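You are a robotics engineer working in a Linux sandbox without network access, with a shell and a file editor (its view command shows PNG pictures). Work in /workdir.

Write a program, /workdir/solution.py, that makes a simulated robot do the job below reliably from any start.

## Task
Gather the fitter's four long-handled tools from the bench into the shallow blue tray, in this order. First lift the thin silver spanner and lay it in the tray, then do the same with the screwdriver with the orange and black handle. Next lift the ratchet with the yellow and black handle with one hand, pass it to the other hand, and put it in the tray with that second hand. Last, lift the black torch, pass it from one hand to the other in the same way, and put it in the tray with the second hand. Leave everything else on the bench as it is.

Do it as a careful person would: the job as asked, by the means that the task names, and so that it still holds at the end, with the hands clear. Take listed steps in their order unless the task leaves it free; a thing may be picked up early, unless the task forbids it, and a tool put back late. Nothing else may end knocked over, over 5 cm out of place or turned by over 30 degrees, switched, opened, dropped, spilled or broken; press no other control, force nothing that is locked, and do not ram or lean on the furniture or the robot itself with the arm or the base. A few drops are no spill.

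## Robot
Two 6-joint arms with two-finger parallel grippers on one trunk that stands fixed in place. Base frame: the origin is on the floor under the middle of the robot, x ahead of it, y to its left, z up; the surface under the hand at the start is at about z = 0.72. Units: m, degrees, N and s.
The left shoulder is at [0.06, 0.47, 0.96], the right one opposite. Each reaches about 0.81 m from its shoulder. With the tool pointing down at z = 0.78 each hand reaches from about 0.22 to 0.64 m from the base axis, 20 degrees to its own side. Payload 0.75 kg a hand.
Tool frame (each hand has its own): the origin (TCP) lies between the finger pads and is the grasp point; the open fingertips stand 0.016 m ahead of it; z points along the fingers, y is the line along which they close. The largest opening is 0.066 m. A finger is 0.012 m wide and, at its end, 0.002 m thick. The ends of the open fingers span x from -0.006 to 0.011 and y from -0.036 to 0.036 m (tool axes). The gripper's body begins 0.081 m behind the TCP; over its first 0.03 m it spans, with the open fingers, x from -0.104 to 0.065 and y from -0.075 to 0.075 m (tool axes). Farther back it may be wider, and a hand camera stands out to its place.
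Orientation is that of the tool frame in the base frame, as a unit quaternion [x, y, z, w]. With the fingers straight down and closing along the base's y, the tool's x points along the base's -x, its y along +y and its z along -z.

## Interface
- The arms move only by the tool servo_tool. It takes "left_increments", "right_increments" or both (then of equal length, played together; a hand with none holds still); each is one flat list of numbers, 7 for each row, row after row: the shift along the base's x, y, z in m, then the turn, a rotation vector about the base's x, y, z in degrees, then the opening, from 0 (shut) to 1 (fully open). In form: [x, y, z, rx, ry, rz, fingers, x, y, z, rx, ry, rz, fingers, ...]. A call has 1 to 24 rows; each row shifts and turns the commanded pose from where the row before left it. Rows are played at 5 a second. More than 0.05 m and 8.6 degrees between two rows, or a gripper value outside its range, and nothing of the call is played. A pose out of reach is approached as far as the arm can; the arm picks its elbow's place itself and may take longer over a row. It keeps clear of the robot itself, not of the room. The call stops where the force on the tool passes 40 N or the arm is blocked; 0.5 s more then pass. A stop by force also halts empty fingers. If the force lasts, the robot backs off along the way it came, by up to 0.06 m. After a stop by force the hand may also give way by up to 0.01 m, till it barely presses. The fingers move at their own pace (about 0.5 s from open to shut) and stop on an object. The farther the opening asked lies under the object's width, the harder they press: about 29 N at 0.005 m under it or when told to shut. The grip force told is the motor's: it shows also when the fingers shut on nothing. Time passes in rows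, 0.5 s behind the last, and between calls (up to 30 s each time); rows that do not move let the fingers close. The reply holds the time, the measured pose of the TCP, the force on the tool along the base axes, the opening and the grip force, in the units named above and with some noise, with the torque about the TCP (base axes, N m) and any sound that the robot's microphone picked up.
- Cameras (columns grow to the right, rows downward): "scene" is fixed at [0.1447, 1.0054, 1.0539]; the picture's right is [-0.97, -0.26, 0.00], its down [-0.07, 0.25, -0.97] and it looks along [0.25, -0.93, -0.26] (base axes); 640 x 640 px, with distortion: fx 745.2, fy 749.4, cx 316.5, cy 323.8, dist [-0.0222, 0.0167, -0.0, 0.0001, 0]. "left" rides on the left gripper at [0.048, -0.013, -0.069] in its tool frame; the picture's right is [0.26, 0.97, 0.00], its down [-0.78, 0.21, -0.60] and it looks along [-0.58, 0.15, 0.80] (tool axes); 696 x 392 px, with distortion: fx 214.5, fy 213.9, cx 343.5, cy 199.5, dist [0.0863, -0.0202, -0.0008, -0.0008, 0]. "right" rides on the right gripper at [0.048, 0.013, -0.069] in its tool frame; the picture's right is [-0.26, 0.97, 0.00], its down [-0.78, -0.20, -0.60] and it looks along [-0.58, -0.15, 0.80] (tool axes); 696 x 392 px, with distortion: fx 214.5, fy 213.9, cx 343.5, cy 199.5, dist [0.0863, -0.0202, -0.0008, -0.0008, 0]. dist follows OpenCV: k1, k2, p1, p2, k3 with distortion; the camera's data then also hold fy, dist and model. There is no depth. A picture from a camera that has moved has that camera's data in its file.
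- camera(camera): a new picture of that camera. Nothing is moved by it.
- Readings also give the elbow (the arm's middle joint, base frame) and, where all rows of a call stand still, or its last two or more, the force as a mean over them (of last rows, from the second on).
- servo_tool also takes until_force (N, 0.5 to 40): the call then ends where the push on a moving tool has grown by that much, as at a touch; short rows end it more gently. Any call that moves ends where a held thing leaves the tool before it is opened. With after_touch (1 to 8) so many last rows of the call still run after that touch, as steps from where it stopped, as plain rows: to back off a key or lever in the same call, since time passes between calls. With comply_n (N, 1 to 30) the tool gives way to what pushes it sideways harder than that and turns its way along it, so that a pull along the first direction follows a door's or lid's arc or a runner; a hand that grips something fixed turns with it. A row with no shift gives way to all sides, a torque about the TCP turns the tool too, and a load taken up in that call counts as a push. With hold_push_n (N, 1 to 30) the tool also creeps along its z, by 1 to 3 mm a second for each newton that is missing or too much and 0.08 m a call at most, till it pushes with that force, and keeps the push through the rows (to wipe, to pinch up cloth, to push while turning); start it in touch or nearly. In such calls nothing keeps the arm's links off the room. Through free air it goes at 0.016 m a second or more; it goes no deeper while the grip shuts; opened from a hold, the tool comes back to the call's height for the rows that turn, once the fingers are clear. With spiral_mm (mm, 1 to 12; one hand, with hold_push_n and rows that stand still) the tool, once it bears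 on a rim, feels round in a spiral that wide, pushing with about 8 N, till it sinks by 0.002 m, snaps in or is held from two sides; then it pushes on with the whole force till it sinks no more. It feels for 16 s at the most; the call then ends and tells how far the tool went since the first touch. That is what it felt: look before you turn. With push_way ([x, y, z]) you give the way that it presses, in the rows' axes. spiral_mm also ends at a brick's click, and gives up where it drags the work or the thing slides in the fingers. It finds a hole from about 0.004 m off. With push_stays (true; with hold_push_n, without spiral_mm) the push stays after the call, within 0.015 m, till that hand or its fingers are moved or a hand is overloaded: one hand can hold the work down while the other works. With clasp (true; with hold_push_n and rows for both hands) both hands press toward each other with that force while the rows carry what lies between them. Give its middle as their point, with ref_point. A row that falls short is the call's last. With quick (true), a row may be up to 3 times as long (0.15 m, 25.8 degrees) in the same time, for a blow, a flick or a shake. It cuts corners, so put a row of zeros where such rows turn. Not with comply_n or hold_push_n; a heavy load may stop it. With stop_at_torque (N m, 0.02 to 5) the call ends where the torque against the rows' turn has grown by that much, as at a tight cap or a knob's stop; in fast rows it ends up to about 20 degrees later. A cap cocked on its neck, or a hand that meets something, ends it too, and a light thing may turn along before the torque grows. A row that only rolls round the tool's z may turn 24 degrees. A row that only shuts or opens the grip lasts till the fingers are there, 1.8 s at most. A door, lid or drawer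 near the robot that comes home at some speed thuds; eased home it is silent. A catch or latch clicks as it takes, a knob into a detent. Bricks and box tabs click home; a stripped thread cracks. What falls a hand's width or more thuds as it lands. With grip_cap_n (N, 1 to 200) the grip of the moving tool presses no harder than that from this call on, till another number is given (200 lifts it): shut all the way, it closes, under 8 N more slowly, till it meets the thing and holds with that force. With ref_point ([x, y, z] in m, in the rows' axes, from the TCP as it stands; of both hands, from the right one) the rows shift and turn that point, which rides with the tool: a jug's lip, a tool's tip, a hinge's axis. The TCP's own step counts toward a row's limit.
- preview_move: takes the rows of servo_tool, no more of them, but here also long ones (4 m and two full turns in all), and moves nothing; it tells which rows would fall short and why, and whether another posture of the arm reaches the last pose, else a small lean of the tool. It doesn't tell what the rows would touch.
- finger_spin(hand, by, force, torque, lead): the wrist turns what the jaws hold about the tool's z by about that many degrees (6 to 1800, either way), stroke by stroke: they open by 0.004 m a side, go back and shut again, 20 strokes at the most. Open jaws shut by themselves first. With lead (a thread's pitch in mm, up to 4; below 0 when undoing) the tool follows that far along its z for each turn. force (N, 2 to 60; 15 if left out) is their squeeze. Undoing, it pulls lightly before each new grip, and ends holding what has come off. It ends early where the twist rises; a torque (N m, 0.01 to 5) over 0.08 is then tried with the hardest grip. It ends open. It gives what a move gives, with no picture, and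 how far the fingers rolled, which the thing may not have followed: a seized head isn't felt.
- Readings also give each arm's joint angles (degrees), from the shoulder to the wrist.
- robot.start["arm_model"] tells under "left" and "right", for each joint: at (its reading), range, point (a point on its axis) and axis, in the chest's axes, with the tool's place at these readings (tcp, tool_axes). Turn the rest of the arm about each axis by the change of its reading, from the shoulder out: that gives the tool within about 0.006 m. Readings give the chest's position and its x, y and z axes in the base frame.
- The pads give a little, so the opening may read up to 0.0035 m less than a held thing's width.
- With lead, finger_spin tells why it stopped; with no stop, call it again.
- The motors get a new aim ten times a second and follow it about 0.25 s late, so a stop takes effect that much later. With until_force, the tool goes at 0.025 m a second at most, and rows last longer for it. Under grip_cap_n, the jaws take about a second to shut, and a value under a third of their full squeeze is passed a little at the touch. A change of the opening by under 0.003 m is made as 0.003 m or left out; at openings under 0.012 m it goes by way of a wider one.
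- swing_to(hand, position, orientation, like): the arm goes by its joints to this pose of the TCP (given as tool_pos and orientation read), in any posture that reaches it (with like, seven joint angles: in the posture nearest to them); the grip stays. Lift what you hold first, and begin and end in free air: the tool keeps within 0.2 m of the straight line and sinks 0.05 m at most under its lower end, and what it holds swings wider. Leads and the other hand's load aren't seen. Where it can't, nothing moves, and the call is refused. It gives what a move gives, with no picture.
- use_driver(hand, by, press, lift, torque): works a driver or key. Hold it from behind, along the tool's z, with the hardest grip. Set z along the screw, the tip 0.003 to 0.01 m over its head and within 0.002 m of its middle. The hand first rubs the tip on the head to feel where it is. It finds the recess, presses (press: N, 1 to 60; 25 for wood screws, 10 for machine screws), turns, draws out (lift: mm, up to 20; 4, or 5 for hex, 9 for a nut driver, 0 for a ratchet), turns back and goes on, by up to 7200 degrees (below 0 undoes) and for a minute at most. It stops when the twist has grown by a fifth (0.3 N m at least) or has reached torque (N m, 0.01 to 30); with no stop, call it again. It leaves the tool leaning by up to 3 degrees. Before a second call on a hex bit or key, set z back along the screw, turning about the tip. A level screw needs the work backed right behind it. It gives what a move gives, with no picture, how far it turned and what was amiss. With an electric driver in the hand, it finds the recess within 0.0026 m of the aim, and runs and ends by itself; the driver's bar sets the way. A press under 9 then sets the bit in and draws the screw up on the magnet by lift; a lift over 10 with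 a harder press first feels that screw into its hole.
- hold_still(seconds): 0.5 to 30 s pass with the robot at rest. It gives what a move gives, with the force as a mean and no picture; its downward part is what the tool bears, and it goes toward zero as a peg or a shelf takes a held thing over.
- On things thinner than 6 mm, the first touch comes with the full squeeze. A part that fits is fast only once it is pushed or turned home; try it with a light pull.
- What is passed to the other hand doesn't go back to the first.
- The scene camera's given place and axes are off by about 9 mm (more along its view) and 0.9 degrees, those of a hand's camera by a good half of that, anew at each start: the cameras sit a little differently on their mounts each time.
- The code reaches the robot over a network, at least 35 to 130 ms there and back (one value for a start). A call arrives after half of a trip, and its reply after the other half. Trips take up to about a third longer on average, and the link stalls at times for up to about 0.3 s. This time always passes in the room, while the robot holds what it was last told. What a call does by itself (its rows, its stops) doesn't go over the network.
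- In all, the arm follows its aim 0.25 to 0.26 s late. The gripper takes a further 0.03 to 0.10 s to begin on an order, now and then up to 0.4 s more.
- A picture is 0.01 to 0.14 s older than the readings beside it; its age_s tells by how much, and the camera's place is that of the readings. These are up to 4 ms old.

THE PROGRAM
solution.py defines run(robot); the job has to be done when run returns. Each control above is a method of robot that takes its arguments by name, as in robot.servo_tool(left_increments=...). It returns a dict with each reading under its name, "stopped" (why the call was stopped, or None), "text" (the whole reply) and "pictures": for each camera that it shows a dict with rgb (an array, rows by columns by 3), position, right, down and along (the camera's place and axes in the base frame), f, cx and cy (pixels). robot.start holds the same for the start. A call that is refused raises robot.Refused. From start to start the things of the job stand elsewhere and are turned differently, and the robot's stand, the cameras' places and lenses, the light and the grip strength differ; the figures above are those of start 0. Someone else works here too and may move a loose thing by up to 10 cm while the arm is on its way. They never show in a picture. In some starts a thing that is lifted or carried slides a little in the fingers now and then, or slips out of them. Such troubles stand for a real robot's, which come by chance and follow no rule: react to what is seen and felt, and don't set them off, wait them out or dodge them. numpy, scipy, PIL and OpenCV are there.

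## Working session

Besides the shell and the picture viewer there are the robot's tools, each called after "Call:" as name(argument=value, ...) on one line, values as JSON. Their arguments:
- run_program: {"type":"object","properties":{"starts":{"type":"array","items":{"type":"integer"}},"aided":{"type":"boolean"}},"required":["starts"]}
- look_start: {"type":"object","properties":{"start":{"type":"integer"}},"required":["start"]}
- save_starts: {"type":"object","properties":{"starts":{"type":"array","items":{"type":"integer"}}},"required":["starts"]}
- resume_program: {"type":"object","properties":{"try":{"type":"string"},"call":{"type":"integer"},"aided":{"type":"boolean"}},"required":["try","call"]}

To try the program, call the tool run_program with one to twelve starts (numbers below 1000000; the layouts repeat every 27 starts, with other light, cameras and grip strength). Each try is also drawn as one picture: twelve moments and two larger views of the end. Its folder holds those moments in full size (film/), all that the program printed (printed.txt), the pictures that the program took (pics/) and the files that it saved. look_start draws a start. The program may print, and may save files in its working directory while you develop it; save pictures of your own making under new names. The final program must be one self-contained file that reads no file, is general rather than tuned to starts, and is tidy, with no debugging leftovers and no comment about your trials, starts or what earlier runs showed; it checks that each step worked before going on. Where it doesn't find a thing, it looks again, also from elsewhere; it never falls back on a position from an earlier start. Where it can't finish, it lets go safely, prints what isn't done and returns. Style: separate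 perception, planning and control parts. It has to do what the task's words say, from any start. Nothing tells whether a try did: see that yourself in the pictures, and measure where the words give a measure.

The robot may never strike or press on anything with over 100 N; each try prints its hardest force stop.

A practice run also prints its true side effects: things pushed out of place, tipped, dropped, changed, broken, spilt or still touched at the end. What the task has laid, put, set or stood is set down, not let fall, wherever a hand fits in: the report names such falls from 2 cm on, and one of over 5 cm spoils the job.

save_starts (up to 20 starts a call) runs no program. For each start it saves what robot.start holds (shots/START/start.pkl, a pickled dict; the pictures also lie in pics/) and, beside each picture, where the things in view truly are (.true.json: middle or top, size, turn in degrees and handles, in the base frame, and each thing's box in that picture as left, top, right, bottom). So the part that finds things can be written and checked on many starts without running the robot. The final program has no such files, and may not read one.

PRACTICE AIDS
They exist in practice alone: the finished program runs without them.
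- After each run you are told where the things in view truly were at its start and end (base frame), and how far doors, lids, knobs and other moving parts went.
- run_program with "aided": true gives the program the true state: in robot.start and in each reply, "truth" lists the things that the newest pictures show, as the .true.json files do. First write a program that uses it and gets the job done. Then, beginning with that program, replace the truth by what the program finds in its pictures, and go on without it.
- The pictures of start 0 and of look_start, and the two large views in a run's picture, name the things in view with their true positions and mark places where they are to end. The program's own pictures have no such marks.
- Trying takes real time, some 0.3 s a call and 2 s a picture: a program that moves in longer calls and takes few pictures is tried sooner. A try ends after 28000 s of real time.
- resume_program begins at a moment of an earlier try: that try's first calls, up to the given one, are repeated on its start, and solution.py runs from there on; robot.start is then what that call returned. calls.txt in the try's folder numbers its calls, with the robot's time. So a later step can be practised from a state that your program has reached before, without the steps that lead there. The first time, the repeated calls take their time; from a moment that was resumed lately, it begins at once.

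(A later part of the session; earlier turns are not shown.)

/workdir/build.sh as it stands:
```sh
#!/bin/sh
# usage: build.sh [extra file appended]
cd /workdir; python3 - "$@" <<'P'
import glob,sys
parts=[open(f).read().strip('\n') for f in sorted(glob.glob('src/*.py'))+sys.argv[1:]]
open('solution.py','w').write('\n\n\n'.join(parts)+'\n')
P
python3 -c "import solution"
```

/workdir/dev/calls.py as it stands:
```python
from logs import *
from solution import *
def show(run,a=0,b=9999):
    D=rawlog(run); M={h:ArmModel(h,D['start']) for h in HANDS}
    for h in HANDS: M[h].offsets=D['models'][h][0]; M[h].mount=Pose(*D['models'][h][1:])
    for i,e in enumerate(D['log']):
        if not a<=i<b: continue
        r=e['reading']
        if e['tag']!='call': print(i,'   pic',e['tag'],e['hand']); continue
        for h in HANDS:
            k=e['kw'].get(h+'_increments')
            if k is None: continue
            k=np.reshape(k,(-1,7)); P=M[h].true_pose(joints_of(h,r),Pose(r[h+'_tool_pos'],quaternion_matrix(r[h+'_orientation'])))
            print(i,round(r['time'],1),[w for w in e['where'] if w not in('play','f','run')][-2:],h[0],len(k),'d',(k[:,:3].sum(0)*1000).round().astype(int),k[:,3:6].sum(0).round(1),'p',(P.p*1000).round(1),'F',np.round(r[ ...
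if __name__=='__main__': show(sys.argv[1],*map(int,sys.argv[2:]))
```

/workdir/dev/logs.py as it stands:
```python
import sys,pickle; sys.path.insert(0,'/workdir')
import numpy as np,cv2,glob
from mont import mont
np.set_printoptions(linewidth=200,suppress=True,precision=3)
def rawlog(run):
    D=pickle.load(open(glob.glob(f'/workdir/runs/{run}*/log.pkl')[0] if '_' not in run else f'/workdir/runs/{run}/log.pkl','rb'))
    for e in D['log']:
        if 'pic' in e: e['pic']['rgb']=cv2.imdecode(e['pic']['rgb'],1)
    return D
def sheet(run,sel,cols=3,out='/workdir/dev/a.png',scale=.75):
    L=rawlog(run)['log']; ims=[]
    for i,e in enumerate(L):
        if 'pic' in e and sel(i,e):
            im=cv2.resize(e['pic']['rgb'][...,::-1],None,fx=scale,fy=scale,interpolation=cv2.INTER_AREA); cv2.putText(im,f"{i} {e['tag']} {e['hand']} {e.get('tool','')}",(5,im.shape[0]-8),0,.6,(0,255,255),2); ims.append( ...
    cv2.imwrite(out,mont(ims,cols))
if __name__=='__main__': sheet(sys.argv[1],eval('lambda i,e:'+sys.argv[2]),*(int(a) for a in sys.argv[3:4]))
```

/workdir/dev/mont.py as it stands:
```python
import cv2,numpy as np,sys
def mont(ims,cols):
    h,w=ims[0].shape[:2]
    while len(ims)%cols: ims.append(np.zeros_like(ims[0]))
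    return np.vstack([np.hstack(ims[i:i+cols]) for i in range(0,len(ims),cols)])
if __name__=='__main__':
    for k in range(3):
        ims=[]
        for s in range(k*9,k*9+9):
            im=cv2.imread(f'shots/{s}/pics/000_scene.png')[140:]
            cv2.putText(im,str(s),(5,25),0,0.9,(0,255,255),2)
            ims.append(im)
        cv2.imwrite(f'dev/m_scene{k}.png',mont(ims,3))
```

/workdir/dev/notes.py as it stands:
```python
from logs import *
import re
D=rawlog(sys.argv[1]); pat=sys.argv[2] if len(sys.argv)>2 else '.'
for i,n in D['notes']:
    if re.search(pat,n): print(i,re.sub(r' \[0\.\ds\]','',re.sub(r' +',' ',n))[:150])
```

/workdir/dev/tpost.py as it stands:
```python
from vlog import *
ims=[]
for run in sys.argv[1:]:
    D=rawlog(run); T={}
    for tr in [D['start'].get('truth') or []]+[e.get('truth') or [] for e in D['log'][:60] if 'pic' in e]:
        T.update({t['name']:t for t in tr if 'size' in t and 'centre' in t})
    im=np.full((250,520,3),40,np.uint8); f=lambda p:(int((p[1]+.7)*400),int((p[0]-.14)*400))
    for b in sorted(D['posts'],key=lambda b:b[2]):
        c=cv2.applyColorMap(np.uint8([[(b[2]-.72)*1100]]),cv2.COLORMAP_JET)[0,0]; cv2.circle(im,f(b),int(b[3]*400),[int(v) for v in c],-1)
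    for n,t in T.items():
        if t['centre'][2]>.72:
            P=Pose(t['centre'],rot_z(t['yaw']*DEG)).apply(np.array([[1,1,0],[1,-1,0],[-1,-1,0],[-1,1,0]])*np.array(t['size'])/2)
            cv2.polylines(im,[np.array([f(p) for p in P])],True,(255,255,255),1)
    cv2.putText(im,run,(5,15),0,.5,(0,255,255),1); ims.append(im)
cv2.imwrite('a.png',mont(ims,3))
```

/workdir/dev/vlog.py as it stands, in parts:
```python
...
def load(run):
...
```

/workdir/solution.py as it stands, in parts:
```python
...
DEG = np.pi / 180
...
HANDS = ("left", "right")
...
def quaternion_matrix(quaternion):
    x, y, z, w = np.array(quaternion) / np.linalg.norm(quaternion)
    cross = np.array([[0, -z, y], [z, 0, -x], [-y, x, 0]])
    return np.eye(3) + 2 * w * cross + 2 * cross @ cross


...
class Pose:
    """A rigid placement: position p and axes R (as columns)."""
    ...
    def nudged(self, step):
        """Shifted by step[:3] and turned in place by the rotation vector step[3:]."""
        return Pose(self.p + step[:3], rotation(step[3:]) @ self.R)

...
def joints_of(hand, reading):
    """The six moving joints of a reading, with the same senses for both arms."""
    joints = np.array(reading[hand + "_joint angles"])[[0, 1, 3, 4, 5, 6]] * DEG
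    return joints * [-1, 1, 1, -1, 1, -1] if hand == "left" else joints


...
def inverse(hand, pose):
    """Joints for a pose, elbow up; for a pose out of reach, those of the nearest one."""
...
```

Call:
run_program(starts=[51,28,29,31,32,33,35], aided=true)

```text
start 51: the program ran to its end; ended at 455 s after 292 calls; force stops 0; side effects: work tray was pushed out of place; picture: runs/014_start51/film.png
truly, at the start (base frame, m): spanner middle [0.307, -0.188, 0.724], turned 102.0 degrees; work tray top [0.466, 0.122, 0.722], turned 135.0 degrees; cross screwdriver middle [0.502, 0.375, 0.735], turned 168.0 degrees; ratchet middle [0.549, 0.299, 0.736], turned -179.0 degrees; work tray middle [0.466, 0.122, 0.731], turned 135.0 degrees; torch middle [0.354, 0.582, 0.742], turned 171.0 degrees; cleaner spray bottle trigger middle [0.604, -0.129, 0.9], turned to -0.0 degrees (shut 0.0, open 20.0); rubber stamp middle [0.63, 0.494, 0.759], turned -80.0 degrees; metal sleeve middle [0.66, 0.374, 0.755], turned -90.0 degrees; cleaner spray bottle middle [0.62, -0.156, 0.832], turned -60.0 degrees; right bench drawer middle [0.445, -0.157, 0.594], slid to 0.0 (shut 0.0, open 0.34); red-taped reject bush middle [0.68, 0.04, 0.756], turned -90.0 degrees
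truly, at the end (base frame, m): spanner middle [0.387, 0.1, 0.728], turned -51.0 degrees; work tray top [0.424, 0.084, 0.722], turned 129.0 degrees; cross screwdriver middle [0.45, 0.117, 0.739], turned -56.0 degrees; ratchet middle [0.383, 0.057, 0.74], turned -49.0 degrees; work tray middle [0.424, 0.084, 0.731], turned 129.0 degrees; torch middle [0.452, 0.068, 0.741], turned -51.0 degrees; oil bottle cap middle [0.63, -0.326, 0.897], turned -90.0 degrees; way oil bottle middle [0.63, -0.326, 0.811], turned -90.0 degrees; cleaner spray bottle trigger middle [0.604, -0.129, 0.9], turned to -0.0 degrees (shut 0.0, open 20.0); left bench drawer middle [0.445, 0.437, 0.594], slid to 0.0 (shut 0.0, open 0.34); rubber stamp middle [0.63, 0.494, 0.759], turned -80.0 degrees
truly, parts that move: cleaner spray bottle trigger turns from 0 (shut) to 20 (open) degrees: -0 at the start, -0 to -0 on the way, -0 at the end; right bench drawer slides from 0 (shut) to 340 (open) mm: 0 at the start, 0 to 0 on the way, 0 at the end; press lever turns from 0 (shut) to 58 (open) degrees: -0 at the start, -0 to -0 on the way, -0 at the end; left bench drawer slides from 0 (shut) to 340 (open) mm: 0 at the start, 0 to 0 on the way, 0 at the end; parts scale tare button slides from 0 (shut) to 2 (open) mm: -0 at the start, -0 to -0 on the way, -0 at the end; gauge plunger slides from 0 (shut) to 14 (open) mm: -0 at the start, -0 to -0 on the way, -0 at the end
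The spanner: it doesn't lie wholly in the tray.
The torch: it isn't where it was expected.
The torch: the fingers didn't get hold of it.
The torch: it has been moved.
The torch: it has been moved.
The torch: it has been moved.
The torch: it has been moved.
The torch: it has been moved.
The torch: it has been moved.
Stopped: the torch couldn't be put in the tray.
Not in the tray: torch.

start 28: the program ran to its end; ended at 334 s after 195 calls; force stops 0; side effects: none; picture: runs/014_start28/film.png
truly, at the start (base frame, m): spanner middle [0.438, -0.379, 0.724], turned -62.0 degrees; work tray top [0.395, -0.136, 0.722], turned 158.0 degrees; cross screwdriver middle [0.546, 0.174, 0.735], turned -94.0 degrees; ratchet middle [0.374, 0.177, 0.736], turned -162.0 degrees; work tray middle [0.395, -0.136, 0.731], turned 158.0 degrees; torch middle [0.315, 0.382, 0.742], turned 72.0 degrees; cleaner spray bottle trigger middle [0.592, -0.283, 0.9], turned to -0.0 degrees (shut 0.0, open 20.0); cleaner spray bottle middle [0.608, -0.31, 0.832], turned -60.0 degrees; red-taped reject bush middle [0.63, -0.01, 0.756], turned -90.0 degrees; grooved bush middle [0.65, 0.11, 0.756], turned -90.0 degrees; metal sleeve middle [0.648, 0.22, 0.755], turned -90.0 degrees; oil bottle cap middle [0.618, -0.48, 0.897], turned -90.0 degrees; parts scale tare button middle [0.754, -0.065, 0.739], slid to -0.0 (shut 0.0, open 0.002); rubber stamp middle [0.618, 0.34, 0.759], turned -80.0 degrees; way oil bottle middle [0.618, -0.48, 0.811], turned -90.0 degrees
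truly, at the end (base frame, m): spanner middle [0.416, -0.171, 0.728], turned 158.0 degrees; cross screwdriver middle [0.413, -0.135, 0.732], turned 158.0 degrees; ratchet middle [0.359, -0.173, 0.736], turned 159.0 degrees; work tray middle [0.394, -0.137, 0.731], turned 158.0 degrees; torch middle [0.379, -0.089, 0.739], turned 159.0 degrees; cleaner spray bottle trigger middle [0.592, -0.283, 0.9], turned to -0.0 degrees (shut 0.0, open 20.0); oil bottle cap middle [0.618, -0.48, 0.897], turned -90.0 degrees; cleaner spray bottle middle [0.608, -0.31, 0.832], turned -60.0 degrees; way oil bottle middle [0.618, -0.48, 0.811], turned -90.0 degrees; rubber stamp middle [0.618, 0.34, 0.759], turned -80.0 degrees
truly, parts that move: cleaner spray bottle trigger turns from 0 (shut) to 20 (open) degrees: -0 at the start, -0 to -0 on the way, -0 at the end; parts scale tare button slides from 0 (shut) to 2 (open) mm: -0 at the start, -0 to -0 on the way, -0 at the end; gauge plunger slides from 0 (shut) to 14 (open) mm: -0 at the start, -0 to -0 on the way, -0 at the end; press lever turns from 0 (shut) to 58 (open) degrees: -0 at the start, -0 to -0 on the way, -0 at the end; press ram slides from 0 (shut) to 19 (open) mm: 0 at the start, 0 to 0 on the way, 0 at the end; right bench drawer slides from 0 (shut) to 340 (open) mm: 0 at the start, 0 to 0 on the way, 0 at the end; left bench drawer slides from 0 (shut) to 340 (open) mm: 0 at the start, 0 to 0 on the way, 0 at the end
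All four are in the tray.

start 29: the program ran to its end; ended at 410 s after 282 calls; force stops 1, the hardest at 40 N; side effects: none; picture: runs/014_start29/film.png
truly, at the start (base frame, m): spanner middle [0.368, -0.442, 0.724], turned -175.0 degrees; work tray top [0.409, -0.168, 0.722], turned -1.0 degrees; cross screwdriver middle [0.43, 0.22, 0.735], turned 0.0 degrees; ratchet middle [0.315, 0.081, 0.736], turned -56.0 degrees; work tray middle [0.409, -0.168, 0.731], turned -1.0 degrees; torch middle [0.462, 0.408, 0.742], turned -128.0 degrees; cleaner spray bottle trigger middle [0.554, -0.313, 0.9], turned to -0.0 degrees (shut 0.0, open 20.0); cleaner spray bottle middle [0.57, -0.34, 0.832], turned -60.0 degrees; oil bottle cap middle [0.58, -0.51, 0.897], turned -90.0 degrees; metal sleeve middle [0.61, 0.19, 0.755], turned -90.0 degrees; red-taped reject bush middle [0.63, -0.01, 0.756], turned -90.0 degrees; grooved bush middle [0.65, 0.11, 0.756], turned -90.0 degrees; way oil bottle middle [0.58, -0.51, 0.811], turned -90.0 degrees; rubber stamp middle [0.58, 0.31, 0.759], turned -80.0 degrees
truly, at the end (base frame, m): spanner middle [0.377, -0.15, 0.728], turned -2.0 degrees; work tray top [0.409, -0.171, 0.722], turned -1.0 degrees; cross screwdriver middle [0.392, -0.18, 0.732], turned 2.0 degrees; ratchet middle [0.433, -0.124, 0.737], turned -3.0 degrees; work tray middle [0.409, -0.171, 0.731], turned -1.0 degrees; torch middle [0.328, -0.278, 0.738], turned 3.0 degrees; cleaner spray bottle trigger middle [0.554, -0.313, 0.9], turned to -0.0 degrees (shut 0.0, open 20.0); oil bottle cap middle [0.58, -0.51, 0.897], turned -90.0 degrees; cleaner spray bottle middle [0.57, -0.34, 0.832], turned -60.0 degrees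; way oil bottle middle [0.58, -0.51, 0.811], turned -90.0 degrees; rubber stamp middle [0.58, 0.31, 0.759], turned -80.0 degrees
truly, parts that move: cleaner spray bottle trigger turns from 0 (shut) to 20 (open) degrees: -0 at the start, -0 to -0 on the way, -0 at the end; gauge plunger slides from 0 (shut) to 14 (open) mm: -0 at the start, -0 to -0 on the way, -0 at the end; press lever turns from 0 (shut) to 58 (open) degrees: -0 at the start, -0 to -0 on the way, -0 at the end; press ram slides from 0 (shut) to 19 (open) mm: 0 at the start, 0 to 0 on the way, 0 at the end; parts scale tare button slides from 0 (shut) to 2 (open) mm: -0 at the start, -0 to -0 on the way, -0 at the end; left bench drawer slides from 0 (shut) to 340 (open) mm: 0 at the start, 0 to 0 on the way, 0 at the end; right bench drawer slides from 0 (shut) to 340 (open) mm: 0 at the start, 0 to 0 on the way, 0 at the end
The torch: a move was stopped (stopped in row 6 (left hand): the held thing left the tool; the commanded pose is now the measured one).
The torch: it met something on the way down.
The torch: it isn't where it was expected.
The torch: it isn't where it was expected.
The torch: the arm fell short.
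The torch: the arm fell short.
The torch: it has been moved.
The torch: a move was stopped (stopped in row 5 (right hand): the force on the tool passed its limit at 40 N (the readings are from after the stop); t
Stopped: the torch couldn't be put in the tray.
Not in the tray: torch.

start 31: the program ran to its end; ended at 314 s after 188 calls; force stops 0; side effects: none; picture: runs/014_start31/film.png
truly, at the start (base frame, m): spanner middle [0.38, -0.471, 0.724], turned 148.0 degrees; work tray top [0.365, -0.263, 0.722], turned 13.0 degrees; cross screwdriver middle [0.327, 0.187, 0.735], turned 92.0 degrees; ratchet middle [0.348, -0.037, 0.736], turned 34.0 degrees; work tray middle [0.365, -0.263, 0.731], turned 13.0 degrees; torch middle [0.355, 0.398, 0.742], turned -144.0 degrees; cleaner spray bottle trigger middle [0.554, -0.385, 0.9], turned to -0.0 degrees (shut 0.0, open 20.0); metal sleeve middle [0.61, 0.119, 0.755], turned -90.0 degrees; rubber stamp middle [0.58, 0.239, 0.759], turned -80.0 degrees; grooved bush middle [0.65, 0.06, 0.756], turned -90.0 degrees; cleaner spray bottle middle [0.57, -0.412, 0.832], turned -60.0 degrees; red-taped reject bush middle [0.63, -0.06, 0.756], turned -90.0 degrees; oil bottle cap middle [0.58, -0.581, 0.897], turned -90.0 degrees; way oil bottle middle [0.58, -0.581, 0.811], turned -90.0 degrees
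truly, at the end (base frame, m): spanner middle [0.332, -0.246, 0.728], turned -164.0 degrees; work tray top [0.367, -0.259, 0.722], turned 13.0 degrees; cross screwdriver middle [0.387, -0.262, 0.732], turned -166.0 degrees; ratchet middle [0.374, -0.205, 0.736], turned 14.0 degrees; work tray middle [0.367, -0.259, 0.731], turned 13.0 degrees; torch middle [0.338, -0.31, 0.739], turned -168.0 degrees; cleaner spray bottle trigger middle [0.554, -0.385, 0.9], turned to -0.0 degrees (shut 0.0, open 20.0); cleaner spray bottle middle [0.57, -0.412, 0.832], turned -60.0 degrees; way oil bottle middle [0.58, -0.581, 0.811], turned -90.0 degrees; rubber stamp middle [0.58, 0.239, 0.759], turned -80.0 degrees; right bench drawer middle [0.395, -0.257, 0.594], slid to 0.0 (shut 0.0, open 0.34)
truly, parts that move: cleaner spray bottle trigger turns from 0 (shut) to 20 (open) degrees: -0 at the start, -0 to -0 on the way, -0 at the end; gauge plunger slides from 0 (shut) to 14 (open) mm: -0 at the start, -0 to -0 on the way, -0 at the end; press lever turns from 0 (shut) to 58 (open) degrees: -0 at the start, -0 to -0 on the way, -0 at the end; press ram slides from 0 (shut) to 19 (open) mm: 0 at the start, 0 to 0 on the way, 0 at the end; right bench drawer slides from 0 (shut) to 340 (open) mm: 0 at the start, 0 to 0 on the way, 0 at the end; left bench drawer slides from 0 (shut) to 340 (open) mm: 0 at the start, 0 to 0 on the way, 0 at the end; parts scale tare button slides from 0 (shut) to 2 (open) mm: -0 at the start, -0 to -0 on the way, -0 at the end
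All four are in the tray.

start 32: the program ran to its end; ended at 326 s after 205 calls; force stops 0; side effects: none; picture: runs/014_start32/film.png
truly, at the start (base frame, m): spanner middle [0.451, -0.226, 0.724], turned 86.0 degrees; work tray top [0.297, -0.077, 0.722], turned 87.0 degrees; cross screwdriver middle [0.357, 0.207, 0.735], turned -176.0 degrees; ratchet middle [0.531, 0.078, 0.736], turned 95.0 degrees; work tray middle [0.297, -0.077, 0.731], turned 87.0 degrees; torch middle [0.402, 0.383, 0.742], turned 19.0 degrees; cleaner spray bottle trigger middle [0.554, -0.229, 0.9], turned to -0.0 degrees (shut 0.0, open 20.0); cleaner spray bottle middle [0.57, -0.256, 0.832], turned -60.0 degrees; metal sleeve middle [0.61, 0.274, 0.755], turned -90.0 degrees; red-taped reject bush middle [0.63, -0.01, 0.756], turned -90.0 degrees; rubber stamp middle [0.58, 0.394, 0.759], turned -80.0 degrees; grooved bush middle [0.65, 0.11, 0.756], turned -90.0 degrees; oil bottle cap middle [0.58, -0.426, 0.897], turned -90.0 degrees
truly, at the end (base frame, m): spanner middle [0.316, -0.098, 0.728], turned 86.0 degrees; work tray top [0.297, -0.077, 0.722], turned 87.0 degrees; cross screwdriver middle [0.293, -0.065, 0.739], turned -85.0 degrees; ratchet middle [0.347, -0.059, 0.736], turned 88.0 degrees; work tray middle [0.297, -0.077, 0.731], turned 87.0 degrees; torch middle [0.274, -0.177, 0.751], turned 176.0 degrees; oil bottle cap middle [0.58, -0.426, 0.897], turned -90.0 degrees; cleaner spray bottle trigger middle [0.554, -0.229, 0.9], turned to -0.0 degrees (shut 0.0, open 20.0); way oil bottle middle [0.58, -0.426, 0.811], turned -90.0 degrees; cleaner spray bottle middle [0.57, -0.256, 0.832], turned -60.0 degrees; rubber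 stamp middle [0.58, 0.394, 0.759], turned -80.0 degrees; metal sleeve middle [0.61, 0.274, 0.755], turned -90.0 degrees
truly, parts that move: cleaner spray bottle trigger turns from 0 (shut) to 20 (open) degrees: -0 at the start, -0 to -0 on the way, -0 at the end; gauge plunger slides from 0 (shut) to 14 (open) mm: -0 at the start, -0 to -0 on the way, -0 at the end; press lever turns from 0 (shut) to 58 (open) degrees: -0 at the start, -0 to -0 on the way, -0 at the end; press ram slides from 0 (shut) to 19 (open) mm: 0 at the start, 0 to 0 on the way, 0 at the end; parts scale tare button slides from 0 (shut) to 2 (open) mm: -0 at the start, -0 to -0 on the way, -0 at the end; left bench drawer slides from 0 (shut) to 340 (open) mm: 0 at the start, 0 to 0 on the way, 0 at the end; right bench drawer slides from 0 (shut) to 340 (open) mm: 0 at the start, 0 to 0 on the way, 0 at the end
The ratchet: there is no room on it for the second hand.
All four are in the tray.

start 33: the program ran to its end; ended at 281 s after 167 calls; force stops 0; side effects: oil bottle tipped; oil bottle was pushed out of place; picture: runs/014_start33/film.png
truly, at the start (base frame, m): spanner middle [0.352, -0.295, 0.724], turned 164.0 degrees; work tray top [0.322, -0.053, 0.722], turned 109.0 degrees; cross screwdriver middle [0.362, 0.359, 0.735], turned -15.0 degrees; ratchet middle [0.348, 0.197, 0.736], turned 29.0 degrees; work tray middle [0.322, -0.053, 0.731], turned 109.0 degrees; torch middle [0.421, 0.572, 0.742], turned 157.0 degrees; cleaner spray bottle trigger middle [0.504, -0.194, 0.9], turned to -0.0 degrees (shut 0.0, open 20.0); red-taped reject bush middle [0.58, -0.01, 0.756], turned -90.0 degrees; cleaner spray bottle middle [0.52, -0.221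, 0.832], turned -60.0 degrees; rubber stamp middle [0.53, 0.429, 0.759], turned -80.0 degrees; metal sleeve middle [0.56, 0.309, 0.755], turned -90.0 degrees; grooved bush middle [0.6, 0.11, 0.756], turned -90.0 degrees; parts scale tare button middle [0.704, -0.065, 0.739], slid to -0.0 (shut 0.0, open 0.002); oil bottle cap middle [0.53, -0.391, 0.897], turned -90.0 degrees; marker pen middle [0.655, 0.55, 0.729], turned -96.0 degrees
truly, at the end (base frame, m): spanner middle [0.357, -0.014, 0.728], turned -71.0 degrees; work tray top [0.318, -0.063, 0.722], turned 108.0 degrees; cross screwdriver middle [0.301, -0.052, 0.739], turned -69.0 degrees; ratchet middle [0.276, -0.096, 0.737], turned -72.0 degrees; work tray middle [0.318, -0.063, 0.731], turned 108.0 degrees; torch middle [0.343, -0.086, 0.739], turned -70.0 degrees; cleaner spray bottle trigger middle [0.5, -0.191, 0.9], turned to -0.0 degrees (shut 0.0, open 20.0); rubber stamp middle [0.53, 0.429, 0.759], turned -80.0 degrees; cleaner spray bottle middle [0.514, -0.218, 0.832], turned -61.0 degrees; metal sleeve middle [0.56, 0.309, 0.755], turned -90.0 degrees; way oil bottle middle [0.597, -0.294, 0.758], turned -11.0 degrees
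truly, parts that move: cleaner spray bottle trigger turns from 0 (shut) to 20 (open) degrees: -0 at the start, -0 to -0 on the way, -0 at the end; parts scale tare button slides from 0 (shut) to 2 (open) mm: -0 at the start, -0 to -0 on the way, -0 at the end; gauge plunger slides from 0 (shut) to 14 (open) mm: -0 at the start, -0 to -0 on the way, -0 at the end; press lever turns from 0 (shut) to 58 (open) degrees: -0 at the start, -0 to -0 on the way, -0 at the end; press ram slides from 0 (shut) to 19 (open) mm: 0 at the start, 0 to 0 on the way, 0 at the end; left bench drawer slides from 0 (shut) to 340 (open) mm: 0 at the start, 0 to 0 on the way, 0 at the end; right bench drawer slides from 0 (shut) to 340 (open) mm: 0 at the start, 0 to 0 on the way, 0 at the end
All four are in the tray.

start 35: the program ran to its end; ended at 328 s after 204 calls; force stops 0; side effects: none; picture: runs/014_start35/film.png
truly, at the start (base frame, m): spanner middle [0.384, -0.458, 0.724], turned 58.0 degrees; work tray top [0.339, -0.111, 0.722], turned -1.0 degrees; cross screwdriver middle [0.338, 0.184, 0.735], turned -102.0 degrees; ratchet middle [0.484, 0.146, 0.736], turned 54.0 degrees; work tray middle [0.339, -0.111, 0.731], turned -1.0 degrees; torch middle [0.411, 0.447, 0.742], turned 175.0 degrees; cleaner spray bottle trigger middle [0.554, -0.275, 0.9], turned to -0.0 degrees (shut 0.0, open 20.0); cleaner spray bottle middle [0.57, -0.302, 0.832], turned -60.0 degrees; metal sleeve middle [0.61, 0.229, 0.755], turned -90.0 degrees; red-taped reject bush middle [0.63, 0.04, 0.756], turned -90.0 degrees; grooved bush middle [0.65, 0.16, 0.756], turned -90.0 degrees; rubber stamp middle [0.58, 0.349, 0.759], turned -80.0 degrees
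truly, at the end (base frame, m): spanner middle [0.31, -0.087, 0.728], turned 1.0 degrees; work tray top [0.334, -0.113, 0.722], turned -1.0 degrees; cross screwdriver middle [0.352, -0.124, 0.732], turned 176.0 degrees; ratchet middle [0.36, -0.07, 0.737], turned -4.0 degrees; work tray middle [0.334, -0.113, 0.731], turned -1.0 degrees; torch middle [0.302, -0.159, 0.739], turned 178.0 degrees; cleaner spray bottle trigger middle [0.554, -0.275, 0.9], turned to -0.0 degrees (shut 0.0, open 20.0); oil bottle cap middle [0.58, -0.471, 0.897], turned -90.0 degrees; cleaner spray bottle middle [0.57, -0.302, 0.832], turned -60.0 degrees; way oil bottle middle [0.58, -0.471, 0.811], turned -90.0 degrees; rubber stamp middle [0.58, 0.349, 0.759], turned -80.0 degrees
truly, parts that move: cleaner spray bottle trigger turns from 0 (shut) to 20 (open) degrees: -0 at the start, -0 to -0 on the way, -0 at the end; gauge plunger slides from 0 (shut) to 14 (open) mm: -0 at the start, -0 to -0 on the way, -0 at the end; press lever turns from 0 (shut) to 58 (open) degrees: -0 at the start, -0 to -0 on the way, -0 at the end; press ram slides from 0 (shut) to 19 (open) mm: 0 at the start, 0 to 0 on the way, 0 at the end; right bench drawer slides from 0 (shut) to 340 (open) mm: 0 at the start, 0 to 0 on the way, 0 at the end; parts scale tare button slides from 0 (shut) to 2 (open) mm: -0 at the start, -0 to -0 on the way, -0 at the end; left bench drawer slides from 0 (shut) to 340 (open) mm: 0 at the start, 0 to 0 on the way, 0 at the end
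The spanner: it has been moved.
All four are in the tray.
```

```bash
cd /workdir; ./build.sh; cd dev; python3 notes.py 014_start51 | head -90
```

```text
12 locate_fingertips 0.85
12 locate_fingertips 0.84
12 calibrate {'left': 3, 'right': 1} [0.471 0.12 0.72 ] 135.5
12 find_posts 100
40 calibrate {'left': 8, 'right': 4} [0.472 0.127 0.72 ] 135.8 [1.3s]
48 calibrate {'left': 8, 'right': 6} [0.472 0.127 0.72 ] 135.6 [1.2s]
48 search_tool screwdriver 23 0.58/1.00 at [0.504 0.381 0.732] 169 [1.2s]
48 search_tool ratchet 23 0.59/0.97 at [0.552 0.303 0.732] -175 [1.1s]
48 search_tool torch 23 0.44/0.90 at [0.338 0.574 0.739] -3
48 search_tool spanner 23 0.46/0.89 at [ 0.309 -0.181 0.724] -79 [1.0s]
48 find_posts 259
48 ==== spanner
48 plan_laying spanner left cost 318.2 at [31. 15. 6.] tilt 24
48 plan_grasp spanner left>left cost 269.7 open 0.038 tilt 24
48 plan_laying spanner right cost 70.1 at [ 0. 21. 6.] tilt 45
48 plan_grasp spanner right>right cost 0.8 open 0.038 tilt 12
50 search_tool spanner 1 0.60/1.00 at [ 0.309 -0.19 0.724] 101
50 plan_laying spanner right cost 69.9 at [-31. 24. 6.] tilt 44
50 plan_grasp spanner right>right cost 0.0 open 0.038 tilt 0
52 still_there spanner True 0.50/0.76 at [ 0.308 -0.19 0.724] 100
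54 close_in right short 0.1 off [ 0. -1. -0.]
56 still_there spanner True 0.49/0.73 at [ 0.31 -0.19 0.724] 100
57 set_opening right 0.000 -> 0.0126
58 plan_laying spanner right cost 64.7 at [-31. 24. 6.] tilt 44
61 fit_tray [-0. 6. 0.] 1.1
61 plan_laying spanner right cost 56.2 at [-31. 24. 6.] tilt 44
63 fit_tray [ 0. -0. 0.] 0.4
63 plan_laying spanner right cost 57.0 at [-31. 24. 6.] tilt 44
70 close_in right short 3.8 off [ 1. 4. -1.]
71 set_opening right 0.021 -> 0.0204
74 search_tool spanner 1 0.56/1.00 at [0.451 0.054 0.724] -47
76 search_tool spanner 1 0.52/1.00 at [0.451 0.057 0.724] -48
76 lies_in spanner False [-32. 66. 19.] -8
76 >>>> The spanner: it doesn't lie wholly in the tray.
79 plan_laying spanner left cost 48.1 at [31. 12. 6.] tilt 24
79 plan_grasp spanner left>left cost 2.2 open 0.038 tilt 32
79 plan_laying spanner right cost 1008.6 at [-0. 21. 6.] tilt 49
79 plan_grasp spanner right>right cost 926.9 open 0.038 tilt 16
82 search_tool spanner 1 0.56/1.00 at [0.452 0.058 0.724] -48
82 plan_laying spanner left cost 49.8 at [31. 12. 6.] tilt 24
82 plan_grasp spanner left>left cost 4.0 open 0.038 tilt 24
85 still_there spanner True 0.56/0.79 at [0.453 0.059 0.726] -48
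87 close_in left short 0.6 off [-1. -1. -1.]
89 still_there spanner True 0.47/0.75 at [0.452 0.06 0.726] -48
90 set_opening left 0.000 -> 0.0126
91 plan_laying spanner left cost 45.9 at [31. 12. 6.] tilt 24
93 fit_tray [ 2. 29. 0.] -3.0
93 plan_laying spanner left cost 18.1 at [31. 18. 6.] tilt 24
95 fit_tray [0. 0. 0.] -0.3
95 plan_laying spanner left cost 18.0 at [31. 18. 6.] tilt 24
99 close_in left short 0.9 off [ 1. 0. -1.]
100 set_opening left 0.021 -> 0.0207
103 search_tool spanner 1 0.58/1.00 at [0.408 0.118 0.726] -47
103 lies_in spanner True [40. 18. 16.] -0
103 ==== screwdriver
103 plan_laying screwdriver left cost 15.9 at [ 16. -42. 14.] tilt 13
103 plan_grasp screwdriver left>left cost 0.8 open 0.057 tilt 10
103 plan_grasp screwdriver left>right cost 0.2 open 0.059 tilt 2
105 search_tool screwdriver 1 0.59/1.00 at [0.506 0.382 0.732] 168
105 plan_laying screwdriver left cost 15.8 at [ 16. -42. 14.] tilt 13
105 plan_grasp screwdriver left>left cost 0.7 open 0.057 tilt 10
108 still_there screwdriver True 0.71/0.60 at [0.506 0.382 0.732] 168
110 close_in left short -0.1 off [-1. 1. 0.]
111 still_there screwdriver True 0.59/0.58 at [0.507 0.382 0.732] 169
112 set_opening left 0.000 -> 0.0303
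113 plan_laying screwdriver left cost 15.1 at [ 16. -42. 14.] tilt 12
116 fit_tray [0. 1. 0.] -0.1
116 plan_laying screwdriver left cost 14.8 at [ 16. -42. 14.] tilt 12
118 fit_tray [ 0. -0. 0.] 0.0
118 plan_laying screwdriver left cost 14.8 at [ 16. -42. 14.] tilt 12
124 close_in left short 1.2 off [ 3. 0. -1.]
125 set_opening left 0.038 -> 0.0381
128 search_tool screwdriver 1 0.71/1.00 at [0.459 0.145 0.734] -49
128 lies_in screwdriver True [ 21. -38. 14.] -2
128 ==== ratchet
128 plan_grasp ratchet left>right cost 0.8 open 0.037 tilt 0
128 plan_grasp ratchet right>left cost 9287.2 open 0.037 tilt 49
132 search_tool ratchet 1 0.64/1.00 at [0.553 0.305 0.732] -176
132 plan_grasp ratchet left>right cost 0.6 open 0.037 tilt 0
135 still_there ratchet True 0.59/0.65 at [0.553 0.305 0.732] -175
138 close_in left short -0.9 off [-1. 1. 1.]
139 still_there ratchet True 0.59/0.64 at [0.553 0.305 0.732] -175
140 set_opening left 0.000 -> 0.0159
141 plan_laying ratchet right cost 20.2 at [18. 45. 14.] tilt 32
141 plan_pass [0.35466356 0. 0.88 ] 0 cost 1.7
146 fit_offered ratchet 0.53/0.78 at [0.35 0.002 0.883] -7 d [-6. -0. -0.] swing -6 x 0.021
146 plan_pass [0.35208748 0. 0.88 ] 0 cost 0.9
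146 plan_taking 0.056
152 close_in right short -0.0 off [-1. -2. 0.]
153 set_opening right 0.000 -> 0.0118Exception ignored on flushing sys.stdout:
BrokenPipeError: [Errno 32] Broken pipe
```

```bash
cd /workdir/dev; python3 notes.py 014_start51 | tail -n +91 | cut -c1-110 | head -48; python3 calls.py 014_start51 57 74 | cut -c1-170; python3 tpost.py 014_start*/ 2>/dev/null || python3 tpost.py $(cd ../runs; ls -d 014_*)
```

```text
154 set_opening left 0.056 -> 0.0559
156 plan_laying ratchet right cost 20.7 at [18. 45. 14.] tilt 32
158 fit_tray [-0. 2. 0.] 1.6
158 plan_laying ratchet right cost 19.7 at [18. 45. 14.] tilt 24
160 fit_tray [-0. -0. 0.] -0.6
160 plan_laying ratchet right cost 19.7 at [18. 45. 14.] tilt 24
164 close_in right short 1.4 off [-1. 0. -1.]
165 set_opening right 0.020 -> 0.0196
168 search_tool ratchet 1 0.57/1.00 at [0.394 0.068 0.734] -46
168 lies_in ratchet True [12. 59. 14.] -1
168 ==== torch
168 plan_grasp torch left>right cost 0.1 open 0.054 tilt 3
168 plan_grasp torch right>left cost 49228.5 open 0.054 tilt 46
171 search_tool torch 1 0.57/1.00 at [0.353 0.587 0.738] 173
171 plan_grasp torch left>right cost 0.0 open 0.054 tilt 3
174 still_there torch True 0.57/0.85 at [0.351 0.587 0.739] 173
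176 close_in left short -1.0 off [-1. -1. 1.]
177 still_there torch True 0.52/0.80 at [0.352 0.587 0.739] 173
178 set_opening left 0.000 -> 0.0263
180 plan_laying torch right cost 25.2 at [-34. -6. 21.] tilt 44
180 plan_pass [3.55328497e-01 5.72094156e-19 8.80000000e-01] 180 cost 1.8
184 fit_offered torch 0.36/0.69 at [0.348 0.001 0.879] -180 d [8. 0. 0.] swing 0 x 0.011
184 plan_pass [3.51343176e-01 1.06015515e-18 8.80000000e-01] 180 cost 1.0
184 plan_taking -0.034
190 close_in right short -0.2 off [1. 0. 0.]
191 set_opening right 0.000 -> 0.0259
192 set_opening left 0.056 -> 0.0562
194 plan_laying torch right cost 26.7 at [-34. -6. 21.] tilt 44
197 fit_tray None
197 plan_laying torch right cost 26.7 at [-34. -6. 21.] tilt 44
199 fit_tray None
199 plan_laying torch right cost 26.7 at [-34. -6. 21.] tilt 44
204 close_in right short 7.8 off [-1. -8. -3.]
205 set_opening right 0.034 -> 0.0337
208 search_tool torch 1 None
208 >>>> The torch: it isn't where it was expected.
223 fit_tray [ 3. 21. 0.] -5.6
223 search_tool torch 8 0.34/1.00 at [0.261 0.412 0.739] -93
223 plan_laying torch right cost 22628.6 at [-34. -6. 21.] tilt 47
223 plan_grasp torch right>right cost 22612.9 open 0.054 tilt 47
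223 plan_grasp torch left>right cost 0.4 open 0.054 tilt 9
226 search_tool torch 1 0.37/1.00 at [0.261 0.399 0.739] 95
226 plan_grasp torch left>right cost 0.2 open 0.054 tilt 9
229 still_there torch True 0.28/0.86 at [0.262 0.399 0.739] 95
231 close_in left short -0.3 off [-1. 1. 0.]
232 still_there torch True 0.30/0.81 at [0.259 0.398 0.739] 97
233 set_opening left 0.000 -> 0.0
233 >>>> The torch: the fingers didn't get hold of it.
57 117.0 ['rise', 'follow'] r 6 d [  3  -2 108] [-0.6 -0.8 -0.9] p [ 307.1 -187.8  828.5] F [ -1   0 -11] o 0.0126 q [ 51  19 112  -4  50 -54] 
58 122.7 ['travel', 'follow'] r 24 d [ 93 256  14] [ 30.  -12.5 -70.8] p [406.8  62.1 819.6] F [17 31 -5] o 0.0126 q [ 62  58  45 -16  61  34] 
59 127.1 ['travel', 'follow'] r 19 d [59 22  4] [ 48.9  13.2 -55.9] p [470.6  80.5 824.5] F [ 8 14 -6] o 0.0126 q [ 57  56  53 -18  34 106] 
60    pic lay_in_tray right
61 128.7 ['travel', 'follow'] r 3 d [ -4  -3 -30] [ 5.5 -2.1  2.8] p [468.8  73.7 791.5] F [ 13  22 -12] o 0.0126 q [ 56  56  64 -21  17 109] 
62    pic lay_in_tray right
63 130.0 ['travel', 'follow'] r 2 d [2 2 3] [-0.1 -0.6  0.6] p [470.4  75.4 795.4] F [-2 -3 -9] o 0.0126 q [ 56  55  64 -20  17 107] 
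64 130.9 ['lower', 'settle'] r 1 d [ 0  1 -9] [-0.3 -0.1 -0. ] p [472.7  75.3 796.6] F [-2 -5 -2] o 0.0126 q [ 56  55  63 -21  17 109] 
65 131.8 ['lower', 'settle'] r 1 d [ -2   1 -10] [-0.2  0.5  0.1] p [473.5  78.3 801.2] F [ -8 -14   2] o 0.0126 q [ 56  55  63 -21  17 109] 
66 132.9 ['lower', 'settle'] r 1 d [ -3  -2 -14] [-1.   0.7  0.3] p [472.1  79.  795.2] F [-4 -8  5] o 0.0126 q [ 56  56  63 -20  16 108] 
67 134.1 ['lower', 'close_in'] r 3 d [ -2  -2 -40] [-1.1  0.6  0.1] p [470.   74.4 751.9] F [-10 -17   6] o 0.0126 q [ 56  61  62 -23  15 111] 
68 135.2 ['lower', 'close_in'] r 2 d [  0   2 -11] [ 0.8 -0.3  0.2] p [471.4  76.8 744.4] F [ -5 -11  10] o 0.0126 q [ 56  62  61 -26  14 113] 
69 136.0 ['lower', 'close_in'] r 1 d [-1 -1 -4] [-0.1  0.5 -0.2] p [471.8  78.4 744.5] F [ -6 -14  10] o 0.0126 q [ 56  62  61 -25  14 113] 
70 137.2 ['lower', 'set_opening'] r 3 d [0 0 0] [0. 0. 0.] p [472.7  79.1 745.5] F [-2 -4  8] o 0.0204 q [ 56  62  60 -25  13 114] 
71 138.8 ['withdraw', 'follow'] r 5 d [-24 -26  35] [0.1 0.3 0.4] p [443.4  45.1 749.5] F [  8  15 -13] o 0.0207 q [ 57  54  76 -36  10 125] 
72 141.0 ['travel', 'follow'] r 8 d [-32  36  84] [-12.2  12.5  -2.4] p [403.8  96.3 859.8] F [-10 -19   1] o 0.0659 q [ 61  54  45  -7  54 101] 
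73    pic inspect right
```

View /workdir/dev/a.png

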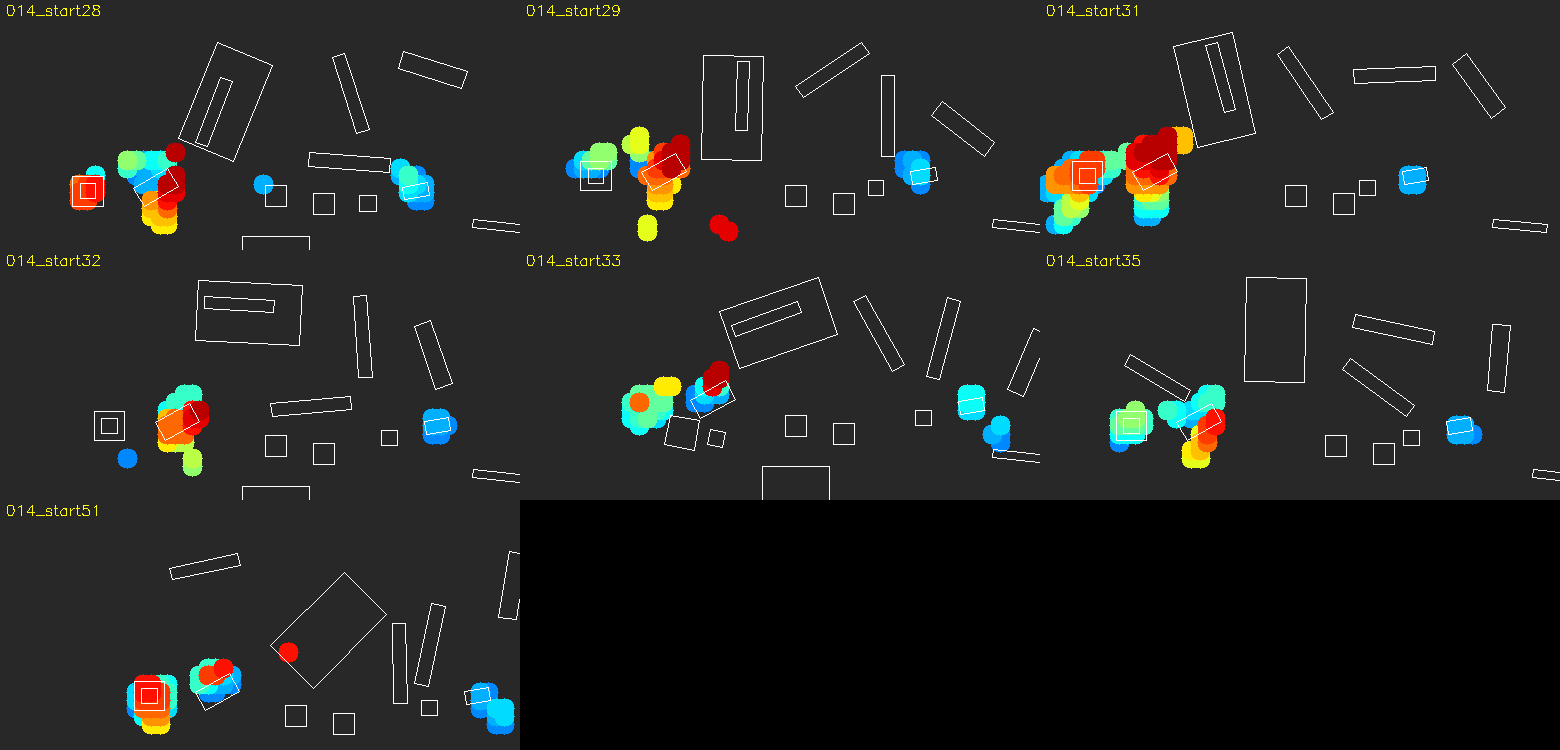

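```bash
cd /workdir/dev; cat > servo.py <<'E'
from logs import *
from solution import *
def told(r,h): return Pose(r[h+'_tool_pos'],quaternion_matrix(r[h+'_orientation']))
def trace(run):
    """per call and hand: commanded joints per row, measured joints after"""
    D=pickle.load(open(f'/workdir/runs/{run}/log.pkl','rb')); st=D['start']; cmd={h:told(st,h) for h in HANDS}; out=[]; prev=st
    for i,e in enumerate(D['log']):
        if e['tag']!='call': continue
        r=e['reading']
        for h in HANDS:
            k=e['kw'].get(h+'_increments'); rows=[]
            if k is not None:
                for row in np.reshape(k,(-1,7)): cmd[h]=cmd[h].nudged(row[:6]*[1,1,1,DEG,DEG,DEG]); rows.append(cmd[h])
                out.append(dict(run=run,i=i,h=h,rows=rows,m=told(r,h),m0=told(prev,h),q=joints_of(h,r),stopped=r['stopped'],kw={a:b for a,b in e['kw'].items() if 'incr' not in a},where=e['where'],F=r[h+'_force'],text=r['text'],open=r[h+'_opening']))
                if r['stopped'] or 'hold_push_n' in e['kw']: cmd[h]=told(r,h)
        prev=r
    return out
if __name__=='__main__':
    for c in trace(sys.argv[1]):
        if c['h']==sys.argv[2] and int(sys.argv[3])<=c['i']<int(sys.argv[4]):
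            h=c['h']; qc=inverse(h,c['rows'][-1]); qm=inverse(h,c['m']); q0=inverse(h,c['m0'])
            print(c['i'],c['where'][-2][:7],'dp',((c['rows'][-1].p-c['m'].p)*1000).round().astype(int),'dq',((qc-qm)/DEG).round(1),'mv',((qm-q0)/DEG).round().astype(int),list(c['kw']) or '',(c['stopped'] or '')[:10])
E
python3 servo.py 014_start51 right 0 78
```

```text
0 survey dp [-3 -5  8] dq [ 0.1 -2.6  2.4 -0.9 -1.6 -0.3] mv [-28 -20  12   1   9 -43]  
3 survey dp [-5 -1  0] dq [ 0.5 -2.4  2.9 -1.5 -2.7  0.5] mv [-40 -20  25   1  -6 -41]  
6 survey dp [-5  0 -9] dq [ 1.5 -1.4  2.7 -1.7 -2.   1.5] mv [  0 -30  28  -2   0   0]  
9 survey dp [ 0  1 -8] dq [ 0.6  0.8  0.7 -0.7 -0.6  0.6] mv [ 56  25 -21  -1  -3  56]  
12 travel dp [ 0 -2 -9] dq [ 0.8 -0.4  2.1 -1.6 -2.8  1.3] mv [-33 -20  29  -2  -9 -38]  
26 travel dp [ 1  1 -4] dq [ 0.5  0.3  0.2 -1.6 -0.7  0.2] mv [ 39  71 -74   0   2   4]  
28 travel dp [ 1 -1 14] dq [-0.4 -1.5  0.3  0.9  0.  -1.1] mv [-19  -9  15  37  -7  68]  
30 travel dp [ 1 -2  4] dq [ 0.4 -1.8  1.9 -0.9 -3.  -0.2] mv [  -2  -29   35   -4  -18 -114]  
31 travel dp [-1 -3 -5] dq [-1.  -1.6  3.7  3.3 -5.  -4.4] mv [  2 -29  24 -19 -14 -97]  
32 travel dp [ 0 -2 -7] dq [-1.3 -1.   3.3  4.  -4.5 -4.6] mv [  0  -6   4  -3  -3 -17]  
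34 travel dp [ 3 -1 -8] dq [ 0.   0.3  1.  -0.1 -2.1 -0.9] mv [-32  32 -25  38  35  97]  
35 travel dp [ 4 -2 -9] dq [-0.1  1.4 -0.7 -0.7 -0.4 -0.7] mv [-7  9 -2 16  6 30]  
37 travel dp [ 0  1 -7] dq [ 0.4 -0.1  1.5 -0.9 -1.8 -0.3] mv [ 42  26 -56 -38  -8  42]  
39 travel dp [ 0 -5 -9] dq [ 0.1 -0.4  2.1 -1.6 -2.3  0.6] mv [-22 -65  80 -27   7 -14]  
40 travel dp [ 0  1 -7] dq [ 0.5 -0.5  2.4 -1.2 -2.5  0.1] mv [ 49  59 -75   2   8 -24]  
42 travel dp [ 3 -1 -6] dq [-0.3  1.  -0.7 -0.1  0.1  0.2] mv [-15  13  -1   2  -9  82]  
44 travel dp [ 2 -4  4] dq [-1.4 -0.8  1.3  3.8 -0.8 -4.1] mv [-30 -38  51  36 -26  64]  
46 travel dp [ 0 -4 -8] dq [ 0.2 -0.   1.5 -1.3 -1.8 -0.2] mv [  -6  -28   19  -33   29 -106]  
47 travel dp [ 1 -3 -9] dq [ 0.3 -0.   1.8 -1.2 -2.2  0.1] mv [  1  -5   4  -7   4 -16]  
48 travel dp [  6   2 -10] dq [ 0.1  1.4  0.5 -1.5 -3.6  0.9] mv [ 24  35  -2   0 -36 -63]  
50 travel dp [  8   3 -10] dq [ 0.1  1.7 -0.  -2.4 -3.4  1.8] mv [ 8 12 -6 -1 -5  8]  
52 lift dp [  6   2 -12] dq [ 0.1  1.9  0.1 -2.6 -3.8  2.2] mv [ 0  6  0 -1 -6  1]  
53 lift dp [  6   3 -12] dq [ 0.   1.9  0.  -2.2 -3.8  1.8] mv [ 0  2  0  0 -2  0] ['until_force'] 
54 lift dp [  5   2 -10] dq [ 0.1  1.6  0.1 -2.2 -3.4  1.8] mv [0 0 0 0 0 0] ['hold_push_n'] 
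56 shut_on dp [ 0 -1  0] dq [ 0.1 -0.1  0.1 -0.6  0.1  0.6] mv [ 0  0  0  1  0 -1]  
57 rise dp [ 3  1 17] dq [-0.  -2.5  0.  -0.5  0.7  0.6] mv [  0 -13  -2   0  17   0]  
58 travel dp [ 2  2 37] dq [-0.4 -4.7  2.4  0.9 -1.1 -0.1] mv [ 11  38 -67 -11  11  88]  
59 travel dp [ 3  2 37] dq [-0.5 -4.5  3.2  0.7 -3.1 -0.1] mv [ -5  -2   8  -2 -28  72]  
61 travel dp [ 5  4 41] dq [-0.5 -4.3  2.3  0.7 -2.7 -0.6] mv [ -1  -1  11  -3 -16   3]  
63 travel dp [ 5  5 40] dq [-0.4 -4.   1.8  0.6 -2.2 -0.6] mv [ 0  0  0  1  0 -2]  
64 lower dp [ 2  5 30] dq [-0.2 -3.   1.7  0.6 -2.6 -0.4] mv [ 0  0  0 -2  0  1]  
65 lower dp [-1  3 16] dq [-0.2 -2.   2.   1.  -2.8 -0.9] mv [0 0 0 0 0 1]  
66 lower dp [-2  0  8] dq [-0.2 -1.5  2.1  0.9 -2.3 -1. ] mv [ 0  1  0  1 -1 -1]  
67 lower dp [-1  2 10] dq [-0.1 -1.6  2.2 -0.2 -3.   0.3] mv [ 0  5 -1 -2 -1  2]  
68 lower dp [-2  1  7] dq [-0.2 -1.3  2.1 -0.1 -2.9  0.6] mv [ 0  1  0 -3 -2  3] ['until_force'] 
69 lower dp [-3 -1  3] dq [-0.2 -1.2  2.7  0.4 -3.1  0.2] mv [ 0  0 -1  0  0  0] ['until_force'] 
70 lower dp [-4 -2  2] dq [-0.2 -1.2  2.6  0.8 -2.5 -0.7] mv [ 0  0  0  0 -1  1]  
71 withdra dp [ 1  6 34] dq [-0.2 -3.8  2.2 -1.5 -2.6  1.4] mv [  1  -8  15 -11  -3  11]  
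72 travel dp [ 0 -3  7] dq [-0.4 -2.7  4.3  1.  -3.4 -0.7] mv [  4   0 -31  29  44 -24]  
74 travel dp [ 1  1 32] dq [-0.3 -4.7  3.6  0.6 -3.1 -0.3] mv [ 0 -6 18  0 -7  6]  
77 withdra dp [-3 -1 30] dq [ 0.  -4.4  3.   0.4 -2.1 -0.1] mv [ 0 -9  5  0  3  0]  
```

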